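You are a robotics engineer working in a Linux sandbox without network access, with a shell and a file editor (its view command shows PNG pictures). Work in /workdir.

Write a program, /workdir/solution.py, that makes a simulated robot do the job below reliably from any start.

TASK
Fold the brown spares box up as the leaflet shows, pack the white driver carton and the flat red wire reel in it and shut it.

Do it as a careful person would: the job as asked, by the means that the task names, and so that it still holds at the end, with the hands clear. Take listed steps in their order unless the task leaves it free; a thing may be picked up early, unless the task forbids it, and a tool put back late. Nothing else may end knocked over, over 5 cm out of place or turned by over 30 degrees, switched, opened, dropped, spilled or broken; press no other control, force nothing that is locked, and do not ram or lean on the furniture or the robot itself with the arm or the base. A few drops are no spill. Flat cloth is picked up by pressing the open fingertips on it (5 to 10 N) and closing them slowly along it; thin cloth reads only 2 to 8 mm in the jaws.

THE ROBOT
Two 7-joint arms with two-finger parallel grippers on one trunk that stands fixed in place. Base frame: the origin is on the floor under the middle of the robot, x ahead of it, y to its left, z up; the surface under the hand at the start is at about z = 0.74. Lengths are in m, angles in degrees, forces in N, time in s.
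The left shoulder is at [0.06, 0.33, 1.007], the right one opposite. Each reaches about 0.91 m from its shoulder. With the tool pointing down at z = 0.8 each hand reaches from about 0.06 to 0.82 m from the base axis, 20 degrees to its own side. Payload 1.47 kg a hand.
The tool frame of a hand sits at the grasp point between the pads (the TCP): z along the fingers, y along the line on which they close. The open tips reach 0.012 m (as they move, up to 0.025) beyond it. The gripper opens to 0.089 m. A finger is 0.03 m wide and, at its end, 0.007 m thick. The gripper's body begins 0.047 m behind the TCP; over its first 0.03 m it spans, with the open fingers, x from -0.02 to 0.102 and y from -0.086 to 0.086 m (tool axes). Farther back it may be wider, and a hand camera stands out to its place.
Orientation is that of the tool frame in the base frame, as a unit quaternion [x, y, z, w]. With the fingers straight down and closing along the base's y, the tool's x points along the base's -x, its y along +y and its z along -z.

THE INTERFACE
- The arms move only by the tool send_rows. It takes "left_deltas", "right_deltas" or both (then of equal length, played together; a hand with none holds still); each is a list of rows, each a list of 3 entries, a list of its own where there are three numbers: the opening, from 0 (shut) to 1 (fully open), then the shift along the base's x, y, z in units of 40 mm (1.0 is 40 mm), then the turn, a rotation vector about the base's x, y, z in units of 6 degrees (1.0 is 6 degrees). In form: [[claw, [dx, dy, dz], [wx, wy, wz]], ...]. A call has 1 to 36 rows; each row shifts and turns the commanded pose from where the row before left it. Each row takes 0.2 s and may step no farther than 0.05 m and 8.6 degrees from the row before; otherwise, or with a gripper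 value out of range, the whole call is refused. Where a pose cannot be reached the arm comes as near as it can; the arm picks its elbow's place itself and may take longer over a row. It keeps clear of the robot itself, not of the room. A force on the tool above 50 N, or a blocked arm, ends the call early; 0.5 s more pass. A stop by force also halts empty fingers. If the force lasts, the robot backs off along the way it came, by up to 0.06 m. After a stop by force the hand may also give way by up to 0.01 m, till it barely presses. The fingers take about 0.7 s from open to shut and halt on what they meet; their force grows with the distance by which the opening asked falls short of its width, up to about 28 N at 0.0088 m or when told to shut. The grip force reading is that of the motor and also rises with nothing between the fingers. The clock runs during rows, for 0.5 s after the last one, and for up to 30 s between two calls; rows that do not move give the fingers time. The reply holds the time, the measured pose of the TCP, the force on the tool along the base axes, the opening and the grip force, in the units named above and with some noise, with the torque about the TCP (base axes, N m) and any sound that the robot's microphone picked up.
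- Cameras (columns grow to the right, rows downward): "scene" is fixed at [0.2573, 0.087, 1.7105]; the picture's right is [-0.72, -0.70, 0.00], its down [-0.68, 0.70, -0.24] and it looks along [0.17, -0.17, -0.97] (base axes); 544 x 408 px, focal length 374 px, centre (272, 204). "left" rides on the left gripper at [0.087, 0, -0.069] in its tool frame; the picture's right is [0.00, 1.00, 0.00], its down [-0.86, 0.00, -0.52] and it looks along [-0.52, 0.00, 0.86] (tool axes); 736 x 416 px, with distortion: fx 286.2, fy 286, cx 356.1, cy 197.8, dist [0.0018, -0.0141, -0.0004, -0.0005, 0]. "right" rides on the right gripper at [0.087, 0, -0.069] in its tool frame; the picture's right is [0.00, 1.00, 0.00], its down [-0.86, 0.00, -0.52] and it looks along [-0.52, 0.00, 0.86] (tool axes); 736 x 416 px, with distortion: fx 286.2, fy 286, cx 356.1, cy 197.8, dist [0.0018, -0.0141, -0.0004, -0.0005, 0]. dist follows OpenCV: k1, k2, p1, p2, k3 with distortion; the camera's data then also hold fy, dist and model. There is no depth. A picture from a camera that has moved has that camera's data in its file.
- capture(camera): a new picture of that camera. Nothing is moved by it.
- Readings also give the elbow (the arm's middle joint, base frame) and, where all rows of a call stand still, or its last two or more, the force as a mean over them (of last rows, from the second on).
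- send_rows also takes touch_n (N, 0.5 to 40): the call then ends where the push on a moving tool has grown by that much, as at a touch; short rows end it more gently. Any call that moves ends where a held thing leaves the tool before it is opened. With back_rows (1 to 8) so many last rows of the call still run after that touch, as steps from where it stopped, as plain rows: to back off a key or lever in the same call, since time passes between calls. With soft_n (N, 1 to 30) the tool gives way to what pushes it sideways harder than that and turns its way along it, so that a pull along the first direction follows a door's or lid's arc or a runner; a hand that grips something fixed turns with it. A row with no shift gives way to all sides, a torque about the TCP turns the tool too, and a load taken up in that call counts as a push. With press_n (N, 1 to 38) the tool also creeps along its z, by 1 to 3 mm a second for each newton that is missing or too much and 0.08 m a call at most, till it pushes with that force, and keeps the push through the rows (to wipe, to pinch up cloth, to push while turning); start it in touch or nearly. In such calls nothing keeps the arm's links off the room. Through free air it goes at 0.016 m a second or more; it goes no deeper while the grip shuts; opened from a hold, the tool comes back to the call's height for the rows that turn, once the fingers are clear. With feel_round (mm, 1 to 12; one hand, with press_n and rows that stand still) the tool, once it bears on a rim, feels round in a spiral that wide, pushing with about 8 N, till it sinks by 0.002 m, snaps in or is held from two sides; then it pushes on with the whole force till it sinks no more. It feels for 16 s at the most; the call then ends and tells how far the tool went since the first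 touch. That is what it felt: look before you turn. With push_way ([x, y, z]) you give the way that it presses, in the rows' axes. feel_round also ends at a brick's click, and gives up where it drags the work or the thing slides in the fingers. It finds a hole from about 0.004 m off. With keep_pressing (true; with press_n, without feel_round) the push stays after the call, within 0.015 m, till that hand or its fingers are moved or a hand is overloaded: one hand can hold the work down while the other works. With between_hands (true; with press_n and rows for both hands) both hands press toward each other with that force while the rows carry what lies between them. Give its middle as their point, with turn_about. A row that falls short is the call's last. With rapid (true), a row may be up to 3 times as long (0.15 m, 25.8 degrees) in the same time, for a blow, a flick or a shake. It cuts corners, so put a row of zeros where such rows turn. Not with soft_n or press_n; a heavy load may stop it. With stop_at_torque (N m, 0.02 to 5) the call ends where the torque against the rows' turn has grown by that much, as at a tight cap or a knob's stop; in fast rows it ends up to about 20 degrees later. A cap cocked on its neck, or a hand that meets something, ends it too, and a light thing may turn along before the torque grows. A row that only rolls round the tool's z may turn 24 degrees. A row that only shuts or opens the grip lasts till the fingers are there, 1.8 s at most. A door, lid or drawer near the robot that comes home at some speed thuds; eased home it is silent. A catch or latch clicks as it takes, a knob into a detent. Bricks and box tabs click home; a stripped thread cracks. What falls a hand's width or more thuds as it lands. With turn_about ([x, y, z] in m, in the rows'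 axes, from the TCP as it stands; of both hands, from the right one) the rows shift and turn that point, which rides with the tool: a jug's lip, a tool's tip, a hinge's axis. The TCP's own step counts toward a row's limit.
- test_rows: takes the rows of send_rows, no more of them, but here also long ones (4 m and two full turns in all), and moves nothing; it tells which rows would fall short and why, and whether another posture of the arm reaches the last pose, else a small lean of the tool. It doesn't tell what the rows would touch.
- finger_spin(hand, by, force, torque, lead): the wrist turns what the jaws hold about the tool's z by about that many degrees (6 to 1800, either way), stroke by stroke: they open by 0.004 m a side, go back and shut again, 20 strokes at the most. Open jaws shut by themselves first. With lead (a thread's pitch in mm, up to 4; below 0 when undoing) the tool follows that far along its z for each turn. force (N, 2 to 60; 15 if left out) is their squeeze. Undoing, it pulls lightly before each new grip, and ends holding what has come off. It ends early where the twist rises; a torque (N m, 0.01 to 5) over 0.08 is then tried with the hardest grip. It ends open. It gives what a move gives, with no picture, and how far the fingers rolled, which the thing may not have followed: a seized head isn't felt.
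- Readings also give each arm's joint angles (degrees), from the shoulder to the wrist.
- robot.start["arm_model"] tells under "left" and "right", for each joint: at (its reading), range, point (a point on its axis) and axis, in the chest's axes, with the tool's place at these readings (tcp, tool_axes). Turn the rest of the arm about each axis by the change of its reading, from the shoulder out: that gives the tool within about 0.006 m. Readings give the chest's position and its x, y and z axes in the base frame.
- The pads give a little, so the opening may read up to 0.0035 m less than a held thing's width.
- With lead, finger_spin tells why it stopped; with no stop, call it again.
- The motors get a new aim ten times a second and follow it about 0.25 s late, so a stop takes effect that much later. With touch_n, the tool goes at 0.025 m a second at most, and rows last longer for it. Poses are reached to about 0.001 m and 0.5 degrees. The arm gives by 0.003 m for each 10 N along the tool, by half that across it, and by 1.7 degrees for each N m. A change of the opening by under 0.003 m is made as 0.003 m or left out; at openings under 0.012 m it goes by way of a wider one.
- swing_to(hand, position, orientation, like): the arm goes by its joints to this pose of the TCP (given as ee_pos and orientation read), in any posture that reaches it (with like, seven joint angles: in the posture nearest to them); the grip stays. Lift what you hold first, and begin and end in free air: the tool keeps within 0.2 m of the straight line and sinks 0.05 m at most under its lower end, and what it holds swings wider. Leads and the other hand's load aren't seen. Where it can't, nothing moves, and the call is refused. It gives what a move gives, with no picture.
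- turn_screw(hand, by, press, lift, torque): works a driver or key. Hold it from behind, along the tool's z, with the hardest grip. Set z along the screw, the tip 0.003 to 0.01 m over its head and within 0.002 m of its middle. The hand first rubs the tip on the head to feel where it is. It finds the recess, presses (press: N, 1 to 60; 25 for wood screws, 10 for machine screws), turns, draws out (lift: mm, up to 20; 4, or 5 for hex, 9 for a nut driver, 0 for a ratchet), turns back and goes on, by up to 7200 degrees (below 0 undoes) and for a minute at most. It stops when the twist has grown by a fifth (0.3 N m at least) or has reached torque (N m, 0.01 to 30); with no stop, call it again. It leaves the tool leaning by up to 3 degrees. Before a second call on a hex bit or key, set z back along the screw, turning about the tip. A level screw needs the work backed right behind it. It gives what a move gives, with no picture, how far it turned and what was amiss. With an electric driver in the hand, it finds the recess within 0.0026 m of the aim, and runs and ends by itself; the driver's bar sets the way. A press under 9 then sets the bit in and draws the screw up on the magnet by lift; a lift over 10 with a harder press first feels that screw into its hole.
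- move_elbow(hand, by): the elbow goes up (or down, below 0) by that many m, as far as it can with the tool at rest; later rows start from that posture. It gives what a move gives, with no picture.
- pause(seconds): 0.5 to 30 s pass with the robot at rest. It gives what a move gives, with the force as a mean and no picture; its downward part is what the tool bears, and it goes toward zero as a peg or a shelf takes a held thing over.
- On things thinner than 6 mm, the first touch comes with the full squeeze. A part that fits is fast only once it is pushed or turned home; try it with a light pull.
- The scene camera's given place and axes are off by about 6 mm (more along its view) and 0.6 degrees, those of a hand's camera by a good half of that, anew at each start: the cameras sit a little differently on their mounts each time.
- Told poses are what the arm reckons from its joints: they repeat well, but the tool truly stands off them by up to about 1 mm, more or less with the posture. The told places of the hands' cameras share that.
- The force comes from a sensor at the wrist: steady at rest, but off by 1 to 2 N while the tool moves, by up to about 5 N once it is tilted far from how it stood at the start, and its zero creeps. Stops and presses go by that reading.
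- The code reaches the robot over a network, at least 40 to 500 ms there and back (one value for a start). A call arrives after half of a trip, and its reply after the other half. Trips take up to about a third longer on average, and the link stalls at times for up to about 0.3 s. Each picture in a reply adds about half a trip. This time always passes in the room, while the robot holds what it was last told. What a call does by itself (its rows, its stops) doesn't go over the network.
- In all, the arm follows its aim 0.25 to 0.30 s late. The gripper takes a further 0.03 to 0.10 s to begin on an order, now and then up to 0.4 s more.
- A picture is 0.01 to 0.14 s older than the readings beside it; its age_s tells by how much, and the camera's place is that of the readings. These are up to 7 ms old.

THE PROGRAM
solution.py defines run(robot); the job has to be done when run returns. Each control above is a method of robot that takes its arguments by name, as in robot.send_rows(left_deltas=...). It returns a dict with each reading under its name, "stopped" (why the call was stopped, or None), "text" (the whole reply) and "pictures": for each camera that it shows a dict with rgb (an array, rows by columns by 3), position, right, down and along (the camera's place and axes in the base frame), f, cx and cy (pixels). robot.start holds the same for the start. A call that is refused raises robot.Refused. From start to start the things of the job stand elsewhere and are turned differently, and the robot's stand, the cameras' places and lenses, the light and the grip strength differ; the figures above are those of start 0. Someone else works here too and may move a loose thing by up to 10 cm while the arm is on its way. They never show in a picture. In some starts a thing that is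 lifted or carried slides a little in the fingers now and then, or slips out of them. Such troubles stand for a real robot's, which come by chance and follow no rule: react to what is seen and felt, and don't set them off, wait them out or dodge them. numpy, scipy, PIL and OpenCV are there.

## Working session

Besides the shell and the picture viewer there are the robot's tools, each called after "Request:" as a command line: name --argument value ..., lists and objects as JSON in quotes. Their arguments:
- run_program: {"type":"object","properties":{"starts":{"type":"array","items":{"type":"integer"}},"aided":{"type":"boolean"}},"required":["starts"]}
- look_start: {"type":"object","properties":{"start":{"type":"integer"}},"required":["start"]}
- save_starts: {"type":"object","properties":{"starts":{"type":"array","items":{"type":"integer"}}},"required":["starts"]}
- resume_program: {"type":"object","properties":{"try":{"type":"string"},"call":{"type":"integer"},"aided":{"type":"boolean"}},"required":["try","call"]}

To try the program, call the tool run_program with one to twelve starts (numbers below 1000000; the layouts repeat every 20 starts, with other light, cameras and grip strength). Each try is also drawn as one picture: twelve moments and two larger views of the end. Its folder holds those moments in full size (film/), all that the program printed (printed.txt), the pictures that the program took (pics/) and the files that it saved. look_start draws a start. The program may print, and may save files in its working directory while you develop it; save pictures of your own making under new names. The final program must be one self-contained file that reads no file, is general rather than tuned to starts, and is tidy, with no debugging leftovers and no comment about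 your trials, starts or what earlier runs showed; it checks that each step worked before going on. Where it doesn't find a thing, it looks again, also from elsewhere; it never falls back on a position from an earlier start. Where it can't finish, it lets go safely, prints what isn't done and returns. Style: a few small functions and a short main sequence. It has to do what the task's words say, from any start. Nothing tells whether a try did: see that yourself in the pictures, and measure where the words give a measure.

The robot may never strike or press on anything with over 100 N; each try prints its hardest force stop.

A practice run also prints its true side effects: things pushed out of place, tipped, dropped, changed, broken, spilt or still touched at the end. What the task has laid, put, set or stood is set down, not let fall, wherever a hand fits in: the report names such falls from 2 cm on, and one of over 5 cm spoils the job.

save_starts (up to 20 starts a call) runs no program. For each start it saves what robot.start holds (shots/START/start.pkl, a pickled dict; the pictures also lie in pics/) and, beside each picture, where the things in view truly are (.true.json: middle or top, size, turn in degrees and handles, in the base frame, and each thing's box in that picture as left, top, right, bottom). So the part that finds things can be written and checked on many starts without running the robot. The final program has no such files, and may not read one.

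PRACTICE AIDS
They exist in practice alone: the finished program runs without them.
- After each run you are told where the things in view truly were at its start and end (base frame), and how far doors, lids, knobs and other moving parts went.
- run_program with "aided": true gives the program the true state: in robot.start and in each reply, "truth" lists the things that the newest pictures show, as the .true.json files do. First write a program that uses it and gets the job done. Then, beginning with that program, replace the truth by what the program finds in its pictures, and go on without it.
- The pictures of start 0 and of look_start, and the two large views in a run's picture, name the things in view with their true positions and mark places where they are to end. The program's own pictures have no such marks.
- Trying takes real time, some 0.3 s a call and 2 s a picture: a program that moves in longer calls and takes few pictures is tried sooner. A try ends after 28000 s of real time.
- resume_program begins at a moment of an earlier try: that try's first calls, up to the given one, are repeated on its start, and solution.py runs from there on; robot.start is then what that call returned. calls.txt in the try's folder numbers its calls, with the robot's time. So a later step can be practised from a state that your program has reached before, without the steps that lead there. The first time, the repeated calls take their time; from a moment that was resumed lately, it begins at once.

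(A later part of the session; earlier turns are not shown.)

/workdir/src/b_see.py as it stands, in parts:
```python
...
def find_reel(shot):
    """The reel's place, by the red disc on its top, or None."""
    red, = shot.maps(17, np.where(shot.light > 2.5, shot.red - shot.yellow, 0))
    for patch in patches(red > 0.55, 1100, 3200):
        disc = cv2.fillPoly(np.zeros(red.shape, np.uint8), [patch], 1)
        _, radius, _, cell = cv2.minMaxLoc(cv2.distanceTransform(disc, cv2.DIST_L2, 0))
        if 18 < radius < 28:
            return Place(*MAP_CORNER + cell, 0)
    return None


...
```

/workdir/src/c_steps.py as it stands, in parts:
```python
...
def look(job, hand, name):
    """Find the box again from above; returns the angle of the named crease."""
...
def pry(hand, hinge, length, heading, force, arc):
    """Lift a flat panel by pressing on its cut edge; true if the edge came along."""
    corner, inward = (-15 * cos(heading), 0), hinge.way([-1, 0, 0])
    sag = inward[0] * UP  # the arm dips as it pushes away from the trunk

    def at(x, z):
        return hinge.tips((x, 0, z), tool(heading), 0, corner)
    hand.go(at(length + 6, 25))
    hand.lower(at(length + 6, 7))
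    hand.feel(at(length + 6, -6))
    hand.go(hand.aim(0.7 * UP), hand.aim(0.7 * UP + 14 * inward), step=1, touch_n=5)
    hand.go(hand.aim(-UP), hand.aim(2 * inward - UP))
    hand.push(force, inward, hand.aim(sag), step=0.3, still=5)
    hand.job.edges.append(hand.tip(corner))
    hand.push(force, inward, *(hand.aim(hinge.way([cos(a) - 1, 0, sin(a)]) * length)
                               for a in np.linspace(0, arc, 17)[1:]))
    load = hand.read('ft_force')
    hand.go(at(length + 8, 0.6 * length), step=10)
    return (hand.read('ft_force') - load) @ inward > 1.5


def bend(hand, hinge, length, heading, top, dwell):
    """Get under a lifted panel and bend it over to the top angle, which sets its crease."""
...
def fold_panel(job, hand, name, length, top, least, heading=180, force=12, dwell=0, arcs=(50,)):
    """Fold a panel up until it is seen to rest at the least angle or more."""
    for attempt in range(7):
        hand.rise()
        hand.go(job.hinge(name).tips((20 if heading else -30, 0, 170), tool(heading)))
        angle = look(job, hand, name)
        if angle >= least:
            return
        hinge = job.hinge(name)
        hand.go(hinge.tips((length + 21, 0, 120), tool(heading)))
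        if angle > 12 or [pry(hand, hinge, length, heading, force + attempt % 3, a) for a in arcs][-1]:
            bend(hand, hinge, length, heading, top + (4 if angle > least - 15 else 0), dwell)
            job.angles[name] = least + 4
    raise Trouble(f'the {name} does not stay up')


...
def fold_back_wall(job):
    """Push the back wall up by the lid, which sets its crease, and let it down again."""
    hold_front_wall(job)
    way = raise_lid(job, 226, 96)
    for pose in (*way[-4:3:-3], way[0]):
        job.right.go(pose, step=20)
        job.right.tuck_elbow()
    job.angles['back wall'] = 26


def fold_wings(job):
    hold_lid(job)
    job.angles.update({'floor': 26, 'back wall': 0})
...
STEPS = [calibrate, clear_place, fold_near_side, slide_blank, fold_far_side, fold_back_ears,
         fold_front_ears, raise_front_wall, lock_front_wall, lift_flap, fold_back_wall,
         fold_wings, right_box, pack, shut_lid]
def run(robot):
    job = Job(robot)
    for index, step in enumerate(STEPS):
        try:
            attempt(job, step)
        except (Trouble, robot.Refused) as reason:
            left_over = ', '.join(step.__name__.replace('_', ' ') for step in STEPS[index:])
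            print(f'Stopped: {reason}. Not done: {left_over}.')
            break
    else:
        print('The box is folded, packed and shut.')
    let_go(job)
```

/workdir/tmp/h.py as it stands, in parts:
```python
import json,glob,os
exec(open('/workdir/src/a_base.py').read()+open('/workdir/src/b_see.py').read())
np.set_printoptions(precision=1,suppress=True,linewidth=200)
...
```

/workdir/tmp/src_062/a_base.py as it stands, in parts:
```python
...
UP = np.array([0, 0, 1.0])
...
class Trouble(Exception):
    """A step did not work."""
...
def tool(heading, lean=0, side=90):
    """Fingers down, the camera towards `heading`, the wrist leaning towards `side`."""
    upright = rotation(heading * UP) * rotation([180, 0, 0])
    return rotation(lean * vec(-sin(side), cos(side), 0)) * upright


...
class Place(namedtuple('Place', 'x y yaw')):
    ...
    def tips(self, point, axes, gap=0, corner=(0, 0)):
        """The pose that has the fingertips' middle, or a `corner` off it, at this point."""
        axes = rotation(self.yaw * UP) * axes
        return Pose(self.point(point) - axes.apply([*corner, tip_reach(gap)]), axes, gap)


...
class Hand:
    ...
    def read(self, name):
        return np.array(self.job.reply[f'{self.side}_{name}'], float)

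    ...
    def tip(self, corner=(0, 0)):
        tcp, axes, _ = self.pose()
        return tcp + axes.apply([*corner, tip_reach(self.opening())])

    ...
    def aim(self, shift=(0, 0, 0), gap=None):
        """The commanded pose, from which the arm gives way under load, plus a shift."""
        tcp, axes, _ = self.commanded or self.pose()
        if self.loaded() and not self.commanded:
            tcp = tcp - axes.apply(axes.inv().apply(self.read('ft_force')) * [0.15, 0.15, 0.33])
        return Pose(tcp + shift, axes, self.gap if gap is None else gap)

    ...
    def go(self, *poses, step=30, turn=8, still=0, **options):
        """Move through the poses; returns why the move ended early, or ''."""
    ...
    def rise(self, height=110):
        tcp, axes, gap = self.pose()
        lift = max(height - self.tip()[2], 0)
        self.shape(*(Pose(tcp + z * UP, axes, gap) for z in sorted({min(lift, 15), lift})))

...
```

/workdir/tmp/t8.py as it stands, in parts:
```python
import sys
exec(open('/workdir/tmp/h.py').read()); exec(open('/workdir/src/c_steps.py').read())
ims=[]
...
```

```bash
cd /workdir && for r in 5 9 12 13; do echo == $r; grep -B11 -A6 'pry False' runs/068_start$r/printed.txt | cut -c1-170; done
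```

```text
== 5
 * fit_angle wall top -6.0
 * fit_box (377.1,10.8,-0.5) 824 ns=83 fs=85 wt=-6
   246 fold_panel<raise_front_wall l [ 0.1 211.2 120. ] F[ 0. -0.1 0.1] g0.0
   247 pry<fold_panel l [ 0.1 211.5 24.3] F[0.2 0.2 0.1] g0.0
   248 feel<lower l [ 0.1 211.6 7.6] F[0.3 0.3 0.2] g0.0
   249 feel<pry l [ 0.3 210.8 0. ] F[0.1 0.2 0.2] g0.0 STOP touch
   250 pry<fold_panel l [ -0. 203.8 1.3] F[0.7 1.2 0.1] g0.0 STOP touch
   251 pry<fold_panel l [ 0.4 203.7 0.3] F[-0.7 6. 3.2] g0.0
   252 push<pry l [ 0.4 203.7 0.3] F[-0.3 12.2 4.5] g0.0
   253 push<pry l [ 0.3 174.8 53.8] F[ 0.1 0.2 -0.1] g0.0
   254 pry<fold_panel l [ 0.4 214.4 34.6] F[0.3 0. 0.2] g0.0
 * pry False
   255 pry<fold_panel l [ -0.6 210.7 24.7] F[0.2 0.3 0.4] g0.0
   256 feel<lower l [ 0.6 211.6 7.4] F[0.2 0.1 0.2] g0.0
   257 feel<pry l [ -0.2 211.4 0.4] F[0.2 0.3 0.2] g0.0 STOP touch
   258 pry<fold_panel l [ -0.4 202.7 1. ] F[0.9 1.8 0.5] g0.0 STOP touch
   259 pry<fold_panel l [ -0.5 202.6 0.2] F[-0. 6.1 2.5] g0.0
   260 push<pry l [ -0.5 202.5 0.2] F[-1.1 11.5 5.2] g0.0
== 9
 * fit_angle wall top -4.5
 * fit_box (439.8,23.7,-0.2) 828 ns=83 wt=-6 fs=85
   247 fold_panel<raise_front_wall l [ 0.1 211.7 120.9] F[-0.2 -0.6 -0.3] g0.0
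   248 pry<fold_panel l [ -0.9 212.4 23.6] F[-0.6 -0.7 -0.8] g0.0
   249 feel<lower l [ 1. 211.1 7.6] F[-0.1 -1. -0.5] g0.0
   250 feel<pry l [ -0.3 211.3 0. ] F[-0.2 -0.6 -0.6] g0.0 STOP touch
   251 pry<fold_panel l [ 0. 203.9 0.7] F[ 0.4 0.1 -0.6] g0.0 STOP touch
   252 pry<fold_panel l [ 0.9 204.2 -0.1] F[-1. 4.3 2.1] g0.0
   253 push<pry l [ 0.8 204. -0.1] F[ 0.3 12.4 3. ] g0.0
   254 push<pry l [ 0.2 170.3 53.4] F[-0.2 -0.5 -1.2] g0.0
   255 pry<fold_panel l [ 0. 213.6 35.4] F[-0.1 -0.7 -0.6] g0.0
 * pry False
   256 pry<fold_panel l [ 0.4 211.8 25.3] F[-0.1 -0.6 -0.6] g0.0
   257 feel<lower l [ -0.5 211.4 6. ] F[ 0.1 -0.8 -0.7] g0.0
   258 feel<pry l [ -0.5 211.3 0.2] F[ 0. -0.8 -0.5] g0.0 STOP touch
   259 pry<fold_panel l [ -0.5 201.7 1. ] F[ 0.2 0.5 -0.5] g0.0 STOP touch
   260 pry<fold_panel l [ -0.2 201.6 0. ] F[-1.4 3.9 1.9] g0.0
   261 push<pry l [ -0.2 201.3 0. ] F[-1.2 11.6 3.4] g0.0
== 12
 * fit_angle wall top -6.0
 * fit_box (452.8,24.1,-0.7) 836 ns=83 wt=-7 fs=85
   247 fold_panel<raise_front_wall l [ -0.3 211.2 119.3] F[ 0. -0.1 -0.1] g0.0
   248 pry<fold_panel l [ 0.7 212. 24.8] F[-0.4 0.1 0. ] g0.0
   249 feel<lower l [ -0.3 211.3 7.5] F[-0.1 0.1 0.1] g0.0
   250 feel<pry l [ -0.3 211.4 0.7] F[-0.1 -0. -0.1] g0.0 STOP touch
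   251 pry<fold_panel l [ -0.4 204.9 1.2] F[0.1 0.8 0.1] g0.0 STOP touch
   252 pry<fold_panel l [ 0.2 204.8 0.4] F[-0.5 3. 1.7] g0.0
   253 push<pry l [ 0.1 204.7 0.4] F[-0.2 11.6 3.1] g0.0
   254 push<pry l [ 0.4 172. 53.7] F[-0.1 -0.3 0. ] g0.0
   255 pry<fold_panel l [ -0.3 214.2 35.5] F[-0.1 -0.1 -0.1] g0.0
 * pry False
   256 pry<fold_panel l [ 0.5 211.4 24.5] F[-0.2 -0. 0.2] g0.0
   257 feel<lower l [ -0.8 210.9 7.5] F[-0.4 0.1 0.1] g0.0
   258 feel<pry l [ -0.2 210.9 0.3] F[-0.2 0.1 0. ] g0.0 STOP touch
   259 pry<fold_panel l [ 0.8 203. 1.6] F[0.3 1. 0.2] g0.0 STOP touch
   260 pry<fold_panel l [ 0.5 203.2 0.4] F[-1.3 4. 3.2] g0.0
   261 push<pry l [ 0.5 202.8 0.3] F[-1.3 12.5 4. ] g0.0
--
 * fit_angle far wing -1.5
 * fit_box (452.5,90.8,0.1) 466 f=31 fw=-3
   412 fold_panel<fold_wings r [ 155.4 -210.3 120.3] F[ 0.7 0.4 -0.2] g0.0
   413 pry<fold_panel r [ 155.5 -209.8 23.5] F[ 0.5 0.1 -0.8] g0.0
   414 feel<lower r [ 155.7 -208.9 7.1] F[ 0.7 -0.2 -0.4] g0.0
   415 feel<pry r [ 154.9 -210.2 0.4] F[ 0.6 0.1 -0.5] g0.0 STOP touch
   416 pry<fold_panel r [ 149.3 -210. 1.6] F[ 2.1 0.1 -0.4] g0.0 STOP touch
   417 pry<fold_panel r [ 149.2 -210.1 1.1] F[ 5.4 1.4 -0.4] g0.0
   418 push<pry r [ 149.3 -210.2 1.8] F[11.4 1.3 -0.2] g0.0
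   419 push<pry r [ 100.5 -210.6 35.2] F[ 0.4 0.1 -0.7] g0.0
   420 pry<fold_panel r [ 157.4 -209.4 29. ] F[ 0.6 0.4 -0.3] g0.0
 * pry False
   421 rise<fold_panel r [ 157.6 -210.2 44. ] F[ 0.5 0.2 -0.8] g0.0
   422 rise<fold_panel r [ 157.1 -209.1 109.9] F[ 1. 0.3 -0.5] g0.0
   423 fold_panel<fold_wings r [ 106.6 -209.8 169.5] F[ 0.9 -0.1 -0.9] g0.0
   424 rise<look r [ 107.2 -209.9 169.7] F[ 0.4 0.4 -0.7] g0.0
   425 shot<look r [ 107.2 -209.9 169.8] F[ 0.5 0.5 -0.6] g0.0
   426 shot<look TRUE bw=25 iw=90.8 fw=5 fs=89 l=4 fl=60 nw=85 ns=89 wt=88.4 box(452,81,0.0, tilt 29)
== 13
 * fit_angle wall top -4.5
 * fit_box (387.5,20.7,-0.8) 792 fs=84 ns=82 wt=-6
   246 fold_panel<raise_front_wall l [ -0.8 211.7 119.4] F[-0.5 -0.2 0.3] g0.0
   247 pry<fold_panel l [ 0.4 211.3 25. ] F[-0.6 -0.2 0.4] g0.0
   248 feel<lower l [ -0.2 212.1 6.9] F[-0.3 -0.2 0.2] g0.0
   249 feel<pry l [ 0.1 211.1 0.2] F[-0.3 -0.2 0.3] g0.0 STOP touch
   250 pry<fold_panel l [ 0.2 207.2 0.9] F[-0. 0.6 0.1] g0.0 STOP touch
   251 pry<fold_panel l [ -0.2 207. 0. ] F[-0.7 3.3 1.9] g0.0
   252 push<pry l [ -0.3 207. 0.1] F[-1.6 13.3 5.1] g0.0
   253 push<pry l [ 0.3 177.6 53.3] F[-0.5 -0.4 0. ] g0.0
   254 pry<fold_panel l [ -0.4 213.7 35.1] F[-0.5 -0.2 0.3] g0.0
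 * pry False
   255 pry<fold_panel l [ 0.5 211.4 24.8] F[-0.3 -0.2 0.2] g0.0
   256 feel<lower l [ -0.3 212. 7.3] F[-0.5 -0. 0. ] g0.0
   257 feel<pry l [ -0.9 211.2 0.1] F[-0.4 -0.1 0.2] g0.0 STOP touch
   258 pry<fold_panel l [ -0.3 206.2 1. ] F[-0. 1.1 0.5] g0.0 STOP touch
   259 pry<fold_panel l [ -0.4 205.9 0.4] F[0.1 5.1 1. ] g0.0
   260 push<pry l [ -0.5 205.7 0.2] F[-1.3 13.7 4.2] g0.0
```

```bash
cd /workdir && cp -r src tmp/src_068 && python3 - <<'E'
import re
p='src/c_steps.py'; s=open(p).read()
def rep(a,b):
    global s
    assert s.count(a)==1,a
    s=s.replace(a,b)
rep("""    hand.go(hand.aim(0.7 * UP), hand.aim(0.7 * UP + 14 * inward), step=1, touch_n=5)
    hand.go(hand.aim(-UP), hand.aim(2 * inward - UP))
""","""    table = hand.tip()[2]
    hand.go(hand.aim(0.7 * UP), hand.aim(0.7 * UP + 14 * inward), step=1, touch_n=5)
    down = (table - 0.2 - hand.tip()[2]) * UP
    hand.go(hand.aim(down), hand.aim(down + 2 * inward))
""")
rep("""    for attempt in range(7):
        hand.rise()""","""    for count in range(7):
        hand.rise()""")
rep("""        if angle > 12 or [pry(hand, hinge, length, heading, force + attempt % 3, a) for a in arcs][-1]:
            bend(""","""        lifted = angle > 12
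        if not lifted:
            for arc in arcs:
                lifted = pry(hand, hinge, length, heading, force + count % 3, arc)
        if lifted:
            bend(""")
rep("""', '.join(step.__name__.replace('_', ' ') for step in STEPS[index:])""","""', '.join(later.__name__.replace('_', ' ') for later in STEPS[index:])""")
rep("""    job.angles['back wall'] = 26
""","""    job.angles['back wall'] = 26
    job.right.go(job.box.tips((-30, -200, 200), tool(0)))
    if look(job, job.right, 'back wall') < 10:
        raise Trouble('the back wall has not taken its crease')
""")
open(p,'w').write(s)
p='src/b_see.py'; s=open(p).read()
rep("""        disc = cv2.fillPoly(np.zeros(red.shape, np.uint8), [patch], 1)
        _, radius, _, cell = cv2.minMaxLoc(cv2.distanceTransform(disc, cv2.DIST_L2, 0))""","""        filled = cv2.fillPoly(np.zeros(red.shape, np.uint8), [patch], 1)
        _, radius, _, cell = cv2.minMaxLoc(cv2.distanceTransform(filled, cv2.DIST_L2, 0))""")
open(p,'w').write(s)
E
./bd 068_start5 10 11; awk 'length>104{print FILENAME": "FNR": "length}' src/[abc]*.py
```

```text
068_start5 call 343
src/b_see.py: 149: 106
src/b_see.py: 169: 105
src/c_steps.py: 148: 110
src/c_steps.py: 455: 108
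src/c_steps.py: 486: 105
src/c_steps.py: 544: 105
src/c_steps.py: 602: 107
```

Request:
resume_program --try "068_start5" --call 343 --aided true

```text
start 5: the program ran to its end; ended at 876 s after 100 calls; force stops 0; side effects: none; picture: runs/069_start5/film.png
truly, at the start (base frame, m): brown spares box middle [0.4, -0.166, 0.741], turned -177.0 degrees; white driver carton middle [0.301, 0.095, 0.748], turned 130.0 degrees; brown spares box inside top [0.4, -0.168, 0.743], turned -177.0 degrees; flat red wire reel middle [0.426, 0.161, 0.748], turned -89.0 degrees; brown spares box back wall middle [0.406, -0.27, 0.741], turned to -0.0 degrees (shut 90.0, open 0.0); brown spares box inner wall middle [0.391, -0.001, 0.741], turned to -0.0 degrees (shut 90.0, open 0.0); blue workshop t-shirt middle [0.578, 0.358, 0.784], its own corners (two of the hem, then the upper outer ends) [[0.672, 0.366, 0.744], [0.568, 0.339, 0.742], [0.658, 0.487, 0.752], [0.647, 0.298, 0.741]], the middle of its top edge [0.467, 0.39, 0.744], 12% lying open; brown spares box right back ear middle [0.287, -0.275, 0.741], turned to 0.0 degrees (shut 90.0, open 0.0); brown spares box left back ear middle [0.525, -0.262, 0.741], turned to 0.0 degrees (shut 90.0, open 0.0); brown spares box right side middle [0.281, -0.172, 0.741], turned to -0.0 degrees (shut 90.0, open 0.0); brown spares box left side middle [0.519, -0.159, 0.741], turned to -0.0 degrees (shut 90.0, open 0.0); brown spares box wall top middle [0.393, -0.031, 0.741], turned to -0.0 degrees (shut 90.0, open 0.0); brown spares box lid middle [0.412, -0.369, 0.741], turned to 0.0 degrees (shut 90.0, open 0.0); brown spares box front wall middle [0.395, -0.062, 0.741], turned to -0.0 degrees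 (shut 90.0, open 0.0); brown spares box right lid wing middle [0.304, -0.378, 0.741], turned to 0.0 degrees (shut 90.0, open 0.0); brown spares box left lid wing middle [0.52, -0.366, 0.741], turned to 0.0 degrees (shut 90.0, open 0.0)
truly, at the end (base frame, m): brown spares box middle [0.378, 0.074, 0.776], turned 180.0 degrees; white driver carton middle [0.321, 0.313, 0.748], turned 180.0 degrees; brown spares box inside top [0.378, 0.072, 0.776], turned 180.0 degrees; flat red wire reel middle [0.322, 0.429, 0.748], turned -89.0 degrees; brown spares box lid flap middle [0.378, -0.204, 0.762], turned to 61.4 degrees (shut 90.0, open 0.0); brown spares box left back ear middle [0.441, -0.006, 0.767], turned to 85.0 degrees (shut 90.0, open 0.0); brown spares box wall top middle [0.378, 0.115, 0.858], turned to 89.4 degrees (shut 90.0, open 0.0); brown spares box right back ear middle [0.316, -0.007, 0.767], turned to 84.2 degrees (shut 90.0, open 0.0); brown spares box left lid wing middle [0.467, -0.125, 0.762], turned to 85.7 degrees (shut 90.0, open 0.0); brown spares box right lid wing middle [0.289, -0.125, 0.762], turned to 85.0 degrees (shut 90.0, open 0.0); brown spares box lid middle [0.378, -0.121, 0.742], turned to 0.0 degrees (shut 90.0, open 0.0); brown spares box back wall middle [0.378, -0.022, 0.741], turned to 26.5 degrees (shut 90.0, open 0.0); brown spares box left side middle [0.47, 0.062, 0.8], turned to 89.2 degrees (shut 90.0, open 0.0); brown spares box right side middle [0.286, 0.062, 0.8], turned to 89.2 degrees (shut 90.0, open 0.0); brown spares box inner wall middle [0.378, 0.124, 0.832], turned to 89.9 degrees (shut 90.0, open 0.0); brown spares box front wall middle [0.378, 0.13, 0.835], turned to 89.5 degrees (shut 90.0, open 0.0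)
truly, parts that move: brown spares box back wall turns from 90 (shut) to 0 (open) degrees: -0 at the start, -0.3 to 80.4 on the way, 26.5 at the end; brown spares box inner wall turns from 90 (shut) to 0 (open) degrees: -0 at the start, -7.5 to 108.2 on the way, 89.9 at the end; brown spares box right back ear turns from 90 (shut) to 0 (open) degrees: 0 at the start, -8.1 to 160.1 on the way, 84.2 at the end; brown spares box left back ear turns from 90 (shut) to 0 (open) degrees: 0 at the start, -14.1 to 162.7 on the way, 85 at the end; brown spares box right side turns from 90 (shut) to 0 (open) degrees: -0 at the start, -0 to 138.6 on the way, 89.2 at the end; brown spares box left side turns from 90 (shut) to 0 (open) degrees: -0 at the start, -0 to 141.5 on the way, 89.2 at the end; brown spares box wall top turns from 90 (shut) to 0 (open) degrees: -0 at the start, -0 to 111 on the way, 89.4 at the end; brown spares box lid turns from 90 (shut) to 0 (open) degrees: 0 at the start, -0.2 to 15.4 on the way, 0 at the end
```

```bash
cd /workdir && ./lg l . 900 | head -60 | cut -c1-170; ls runs/069_start5/pics | head
```

```text
== runs/069_start5
#STEP 10 fold_back_wall 343
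344 rise<hold_front_wall l [ -4.2 -160.2 9.7] F[ 0.4 0.5 -0.5] g0.0
345 rise<hold_front_wall l [ -1.3 -166.4 110.7] F[0.3 0.3 0. ] g0.0
346 straddle<hold_front_wall l [ 0. 72.6 75.6] F[0.4 0.2 0.1] g43.5
347 feel<lower l [ 0.5 72.9 29.8] F[0.3 0.2 0.4] g43.5
348 hold_front_wall<fold_back_wall l [-0.2 72.5 18.1] F[0.4 0.2 0.4] g16.3
349 grip<hold_front_wall l [ 0.1 72.7 17.4] F[0.3 0.1 0.6] g9.7
350 raise_lid<fold_back_wall r [ 0.2 -351. 145.9] F[0.1 0.3 0.1] g0.0 q[ 38 -30 -48 152 15 53 -15] E-434
351 tuck_elbow<raise_lid r [ -0.1 -350.6 145.9] F[ 0. -0.4 0.8] g0.0 q[ 23 -24 -34 152 26 56 -23] E-389
352 raise_lid<fold_back_wall r [ 0.7 -351.2 8.5] F[-0.1 -0.1 0.3] g0.0
353 raise_lid<fold_back_wall r [ -0.7 -162.4 208.7] F[ 0.5 -1.1 0.9] g0.0
354 raise_lid<fold_back_wall r [ -0.5 -59.2 222.4] F[-0.2 -0.6 0.4] g0.0
355 fold_back_wall<attempt r [ -0.5 -131.2 218.2] F[-0.3 -0.5 0.4] g0.0
356 tuck_elbow<fold_back_wall r [ -0.3 -131. 218.2] F[-0.2 -0.6 0.5] g0.0 q[ 41 -22 -11 144 37 44 5] E-379
357 fold_back_wall<attempt r [ -0. -199.7 190.9] F[-0.1 -0.4 0.4] g0.0
358 tuck_elbow<fold_back_wall r [ 0.1 -199.6 190.5] F[-0.2 -0.2 0.4] g0.0 q[ 36 -25 -18 150 35 47 -3] E-392
359 fold_back_wall<attempt r [ -0.5 -255.2 142.8] F[-0. 0.4 0.2] g0.0
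360 tuck_elbow<fold_back_wall r [ -0.5 -255. 143.2] F[-0.1 -0. 0.4] g0.0 q[ 11 -20 -3 153 44 51 -22] E-344
361 fold_back_wall<attempt r [ -0. -292.4 80.9] F[-0.3 -0. 0.5] g0.0
362 fold_back_wall<attempt r [ -0.1 -351.1 145.8] F[-0.2 -0. 0.1] g0.0
363 fold_back_wall<attempt r [ -30.2 -200.5 200.6] F[-0.1 -0. -0.1] g0.0
364 rise<look r [ -30.2 -200.5 200.6] F[-0.1 -0. -0.1] g0.0
365 shot<look r [ -30.2 -200.5 200.6] F[-0.2 0.1 -0.1] g0.0
366 shot<look TRUE fw=90 iw=90.6 fs=89 l=3 fl=28 ns=89 wt=89.9 box(375,86,0.0)
* fit_box (374.7,86.7,0.1) 588 bw=34
* fit_angle back wall 34.5
* fit_box (375.7,86.7,-0.4) 624 bw=34
#STEP 11 fold_wings 366
367 grip<hold_lid l [ 1.3 72.6 17.7] F[0.4 0.2 0.1] g30.4
368 rise<hold_down l [ 0.9 72.8 31.9] F[0.4 0.4 0. ] g30.4
369 rise<hold_down l [ 1.4 72.8 110.8] F[0.2 0.1 0.2] g30.4
370 hold_down<hold_lid l [ -0.2 -165.7 69.8] F[ 0.2 0.5 -0.3] g0.0
371 feel<lower l [ -0.2 -165.8 16.2] F[ 0.4 0.5 -0.4] g0.0
372 feel<hold_down l [ 0.1 -165.8 4.6] F[0.3 0. 0.5] g0.0 STOP touch
373 hold_down<hold_lid l [ 0.2 -165.8 3.1] F[-10.3 12.1 32.2] g0.0
374 push<hold_down l [ 0.4 -165.9 3.1] F[-11. 13. 34.8] g0.0
375 rise<fold_panel r [ -27.5 -200.5 199.9] F[-0.1 -0.1 0.1] g0.0
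376 fold_panel<fold_wings r [ 0.5 -245.1 169.6] F[-0. 0.1 0.5] g0.0
377 rise<look r [ 0.4 -245.1 170.1] F[-0.1 0.2 0.2] g0.0
378 shot<look r [ 0.4 -245.1 170. ] F[-0.2 0.2 0. ] g0.0
379 shot<look TRUE bw=27 fw=90 iw=89.9 fs=89 fl=28 ns=89 wt=89.4 box(375,77,0.0, tilt 27)
* fit_box (377.1,85.7,-0.7) 784 f=28
* fit_angle flap 25.5
* fit_box (377.1,85.8,-0.7) 784 fl=25 f=28
380 fold_panel<fold_wings r [ 0.6 -341.3 119.9] F[-0.1 0.2 0. ] g0.0
381 bend<fold_panel r [ 0.2 -343.1 16.5] F[ 0.2 -0.2 0.4] g0.0
382 bend<fold_panel r [ -0.4 -343.3 4.2] F[ 0.1 -0.2 -0.1] g0.0
383 bend<fold_panel r [ -0. -274.1 33. ] F[-1.1 -3. 0.3] g0.0
384 bend<fold_panel r [ -0.3 -319.8 111.3] F[-0.2 -0.1 -0.3] g0.0
385 rise<fold_panel r [ -0.2 -319.9 111.1] F[-0.1 -0. -0.2] g0.0
386 fold_panel<fold_wings r [ 0. -245.2 170.7] F[ 0. -0.1 0. ] g0.0
387 rise<look r [ 0.4 -245.3 170.7] F[0. 0. 0.1] g0.0
388 shot<look r [ 0.3 -245.3 170.7] F[-0. 0.1 0.1] g0.0
389 shot<look TRUE bw=27 fw=90 iw=89.9 fs=89 fl=62 ns=89 wt=89.4 box(376,77,0.0, tilt 27)
* fit_box (377.8,88.7,-0.8) 583 f=30
* fit_angle flap 55.5
* fit_box (377.6,86.0,-0.7) 737 fl=59 f=29
390 rise<fold_panel r [ 0.1 -245.5 170.7] F[ 0. -0.1 0.1] g0.0
391 fold_panel<fold_wings r [-106.6 -209.1 168.9] F[-0. 0.2 -0.3] g0.0
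392_right.json
392_right.png
417_right.json
417_right.png
430_right.json
430_right.png
441_right.json
441_right.png
446_right.json
446_right.png
```

```bash
cd /workdir && ./bd
```

```text
(no output)
```

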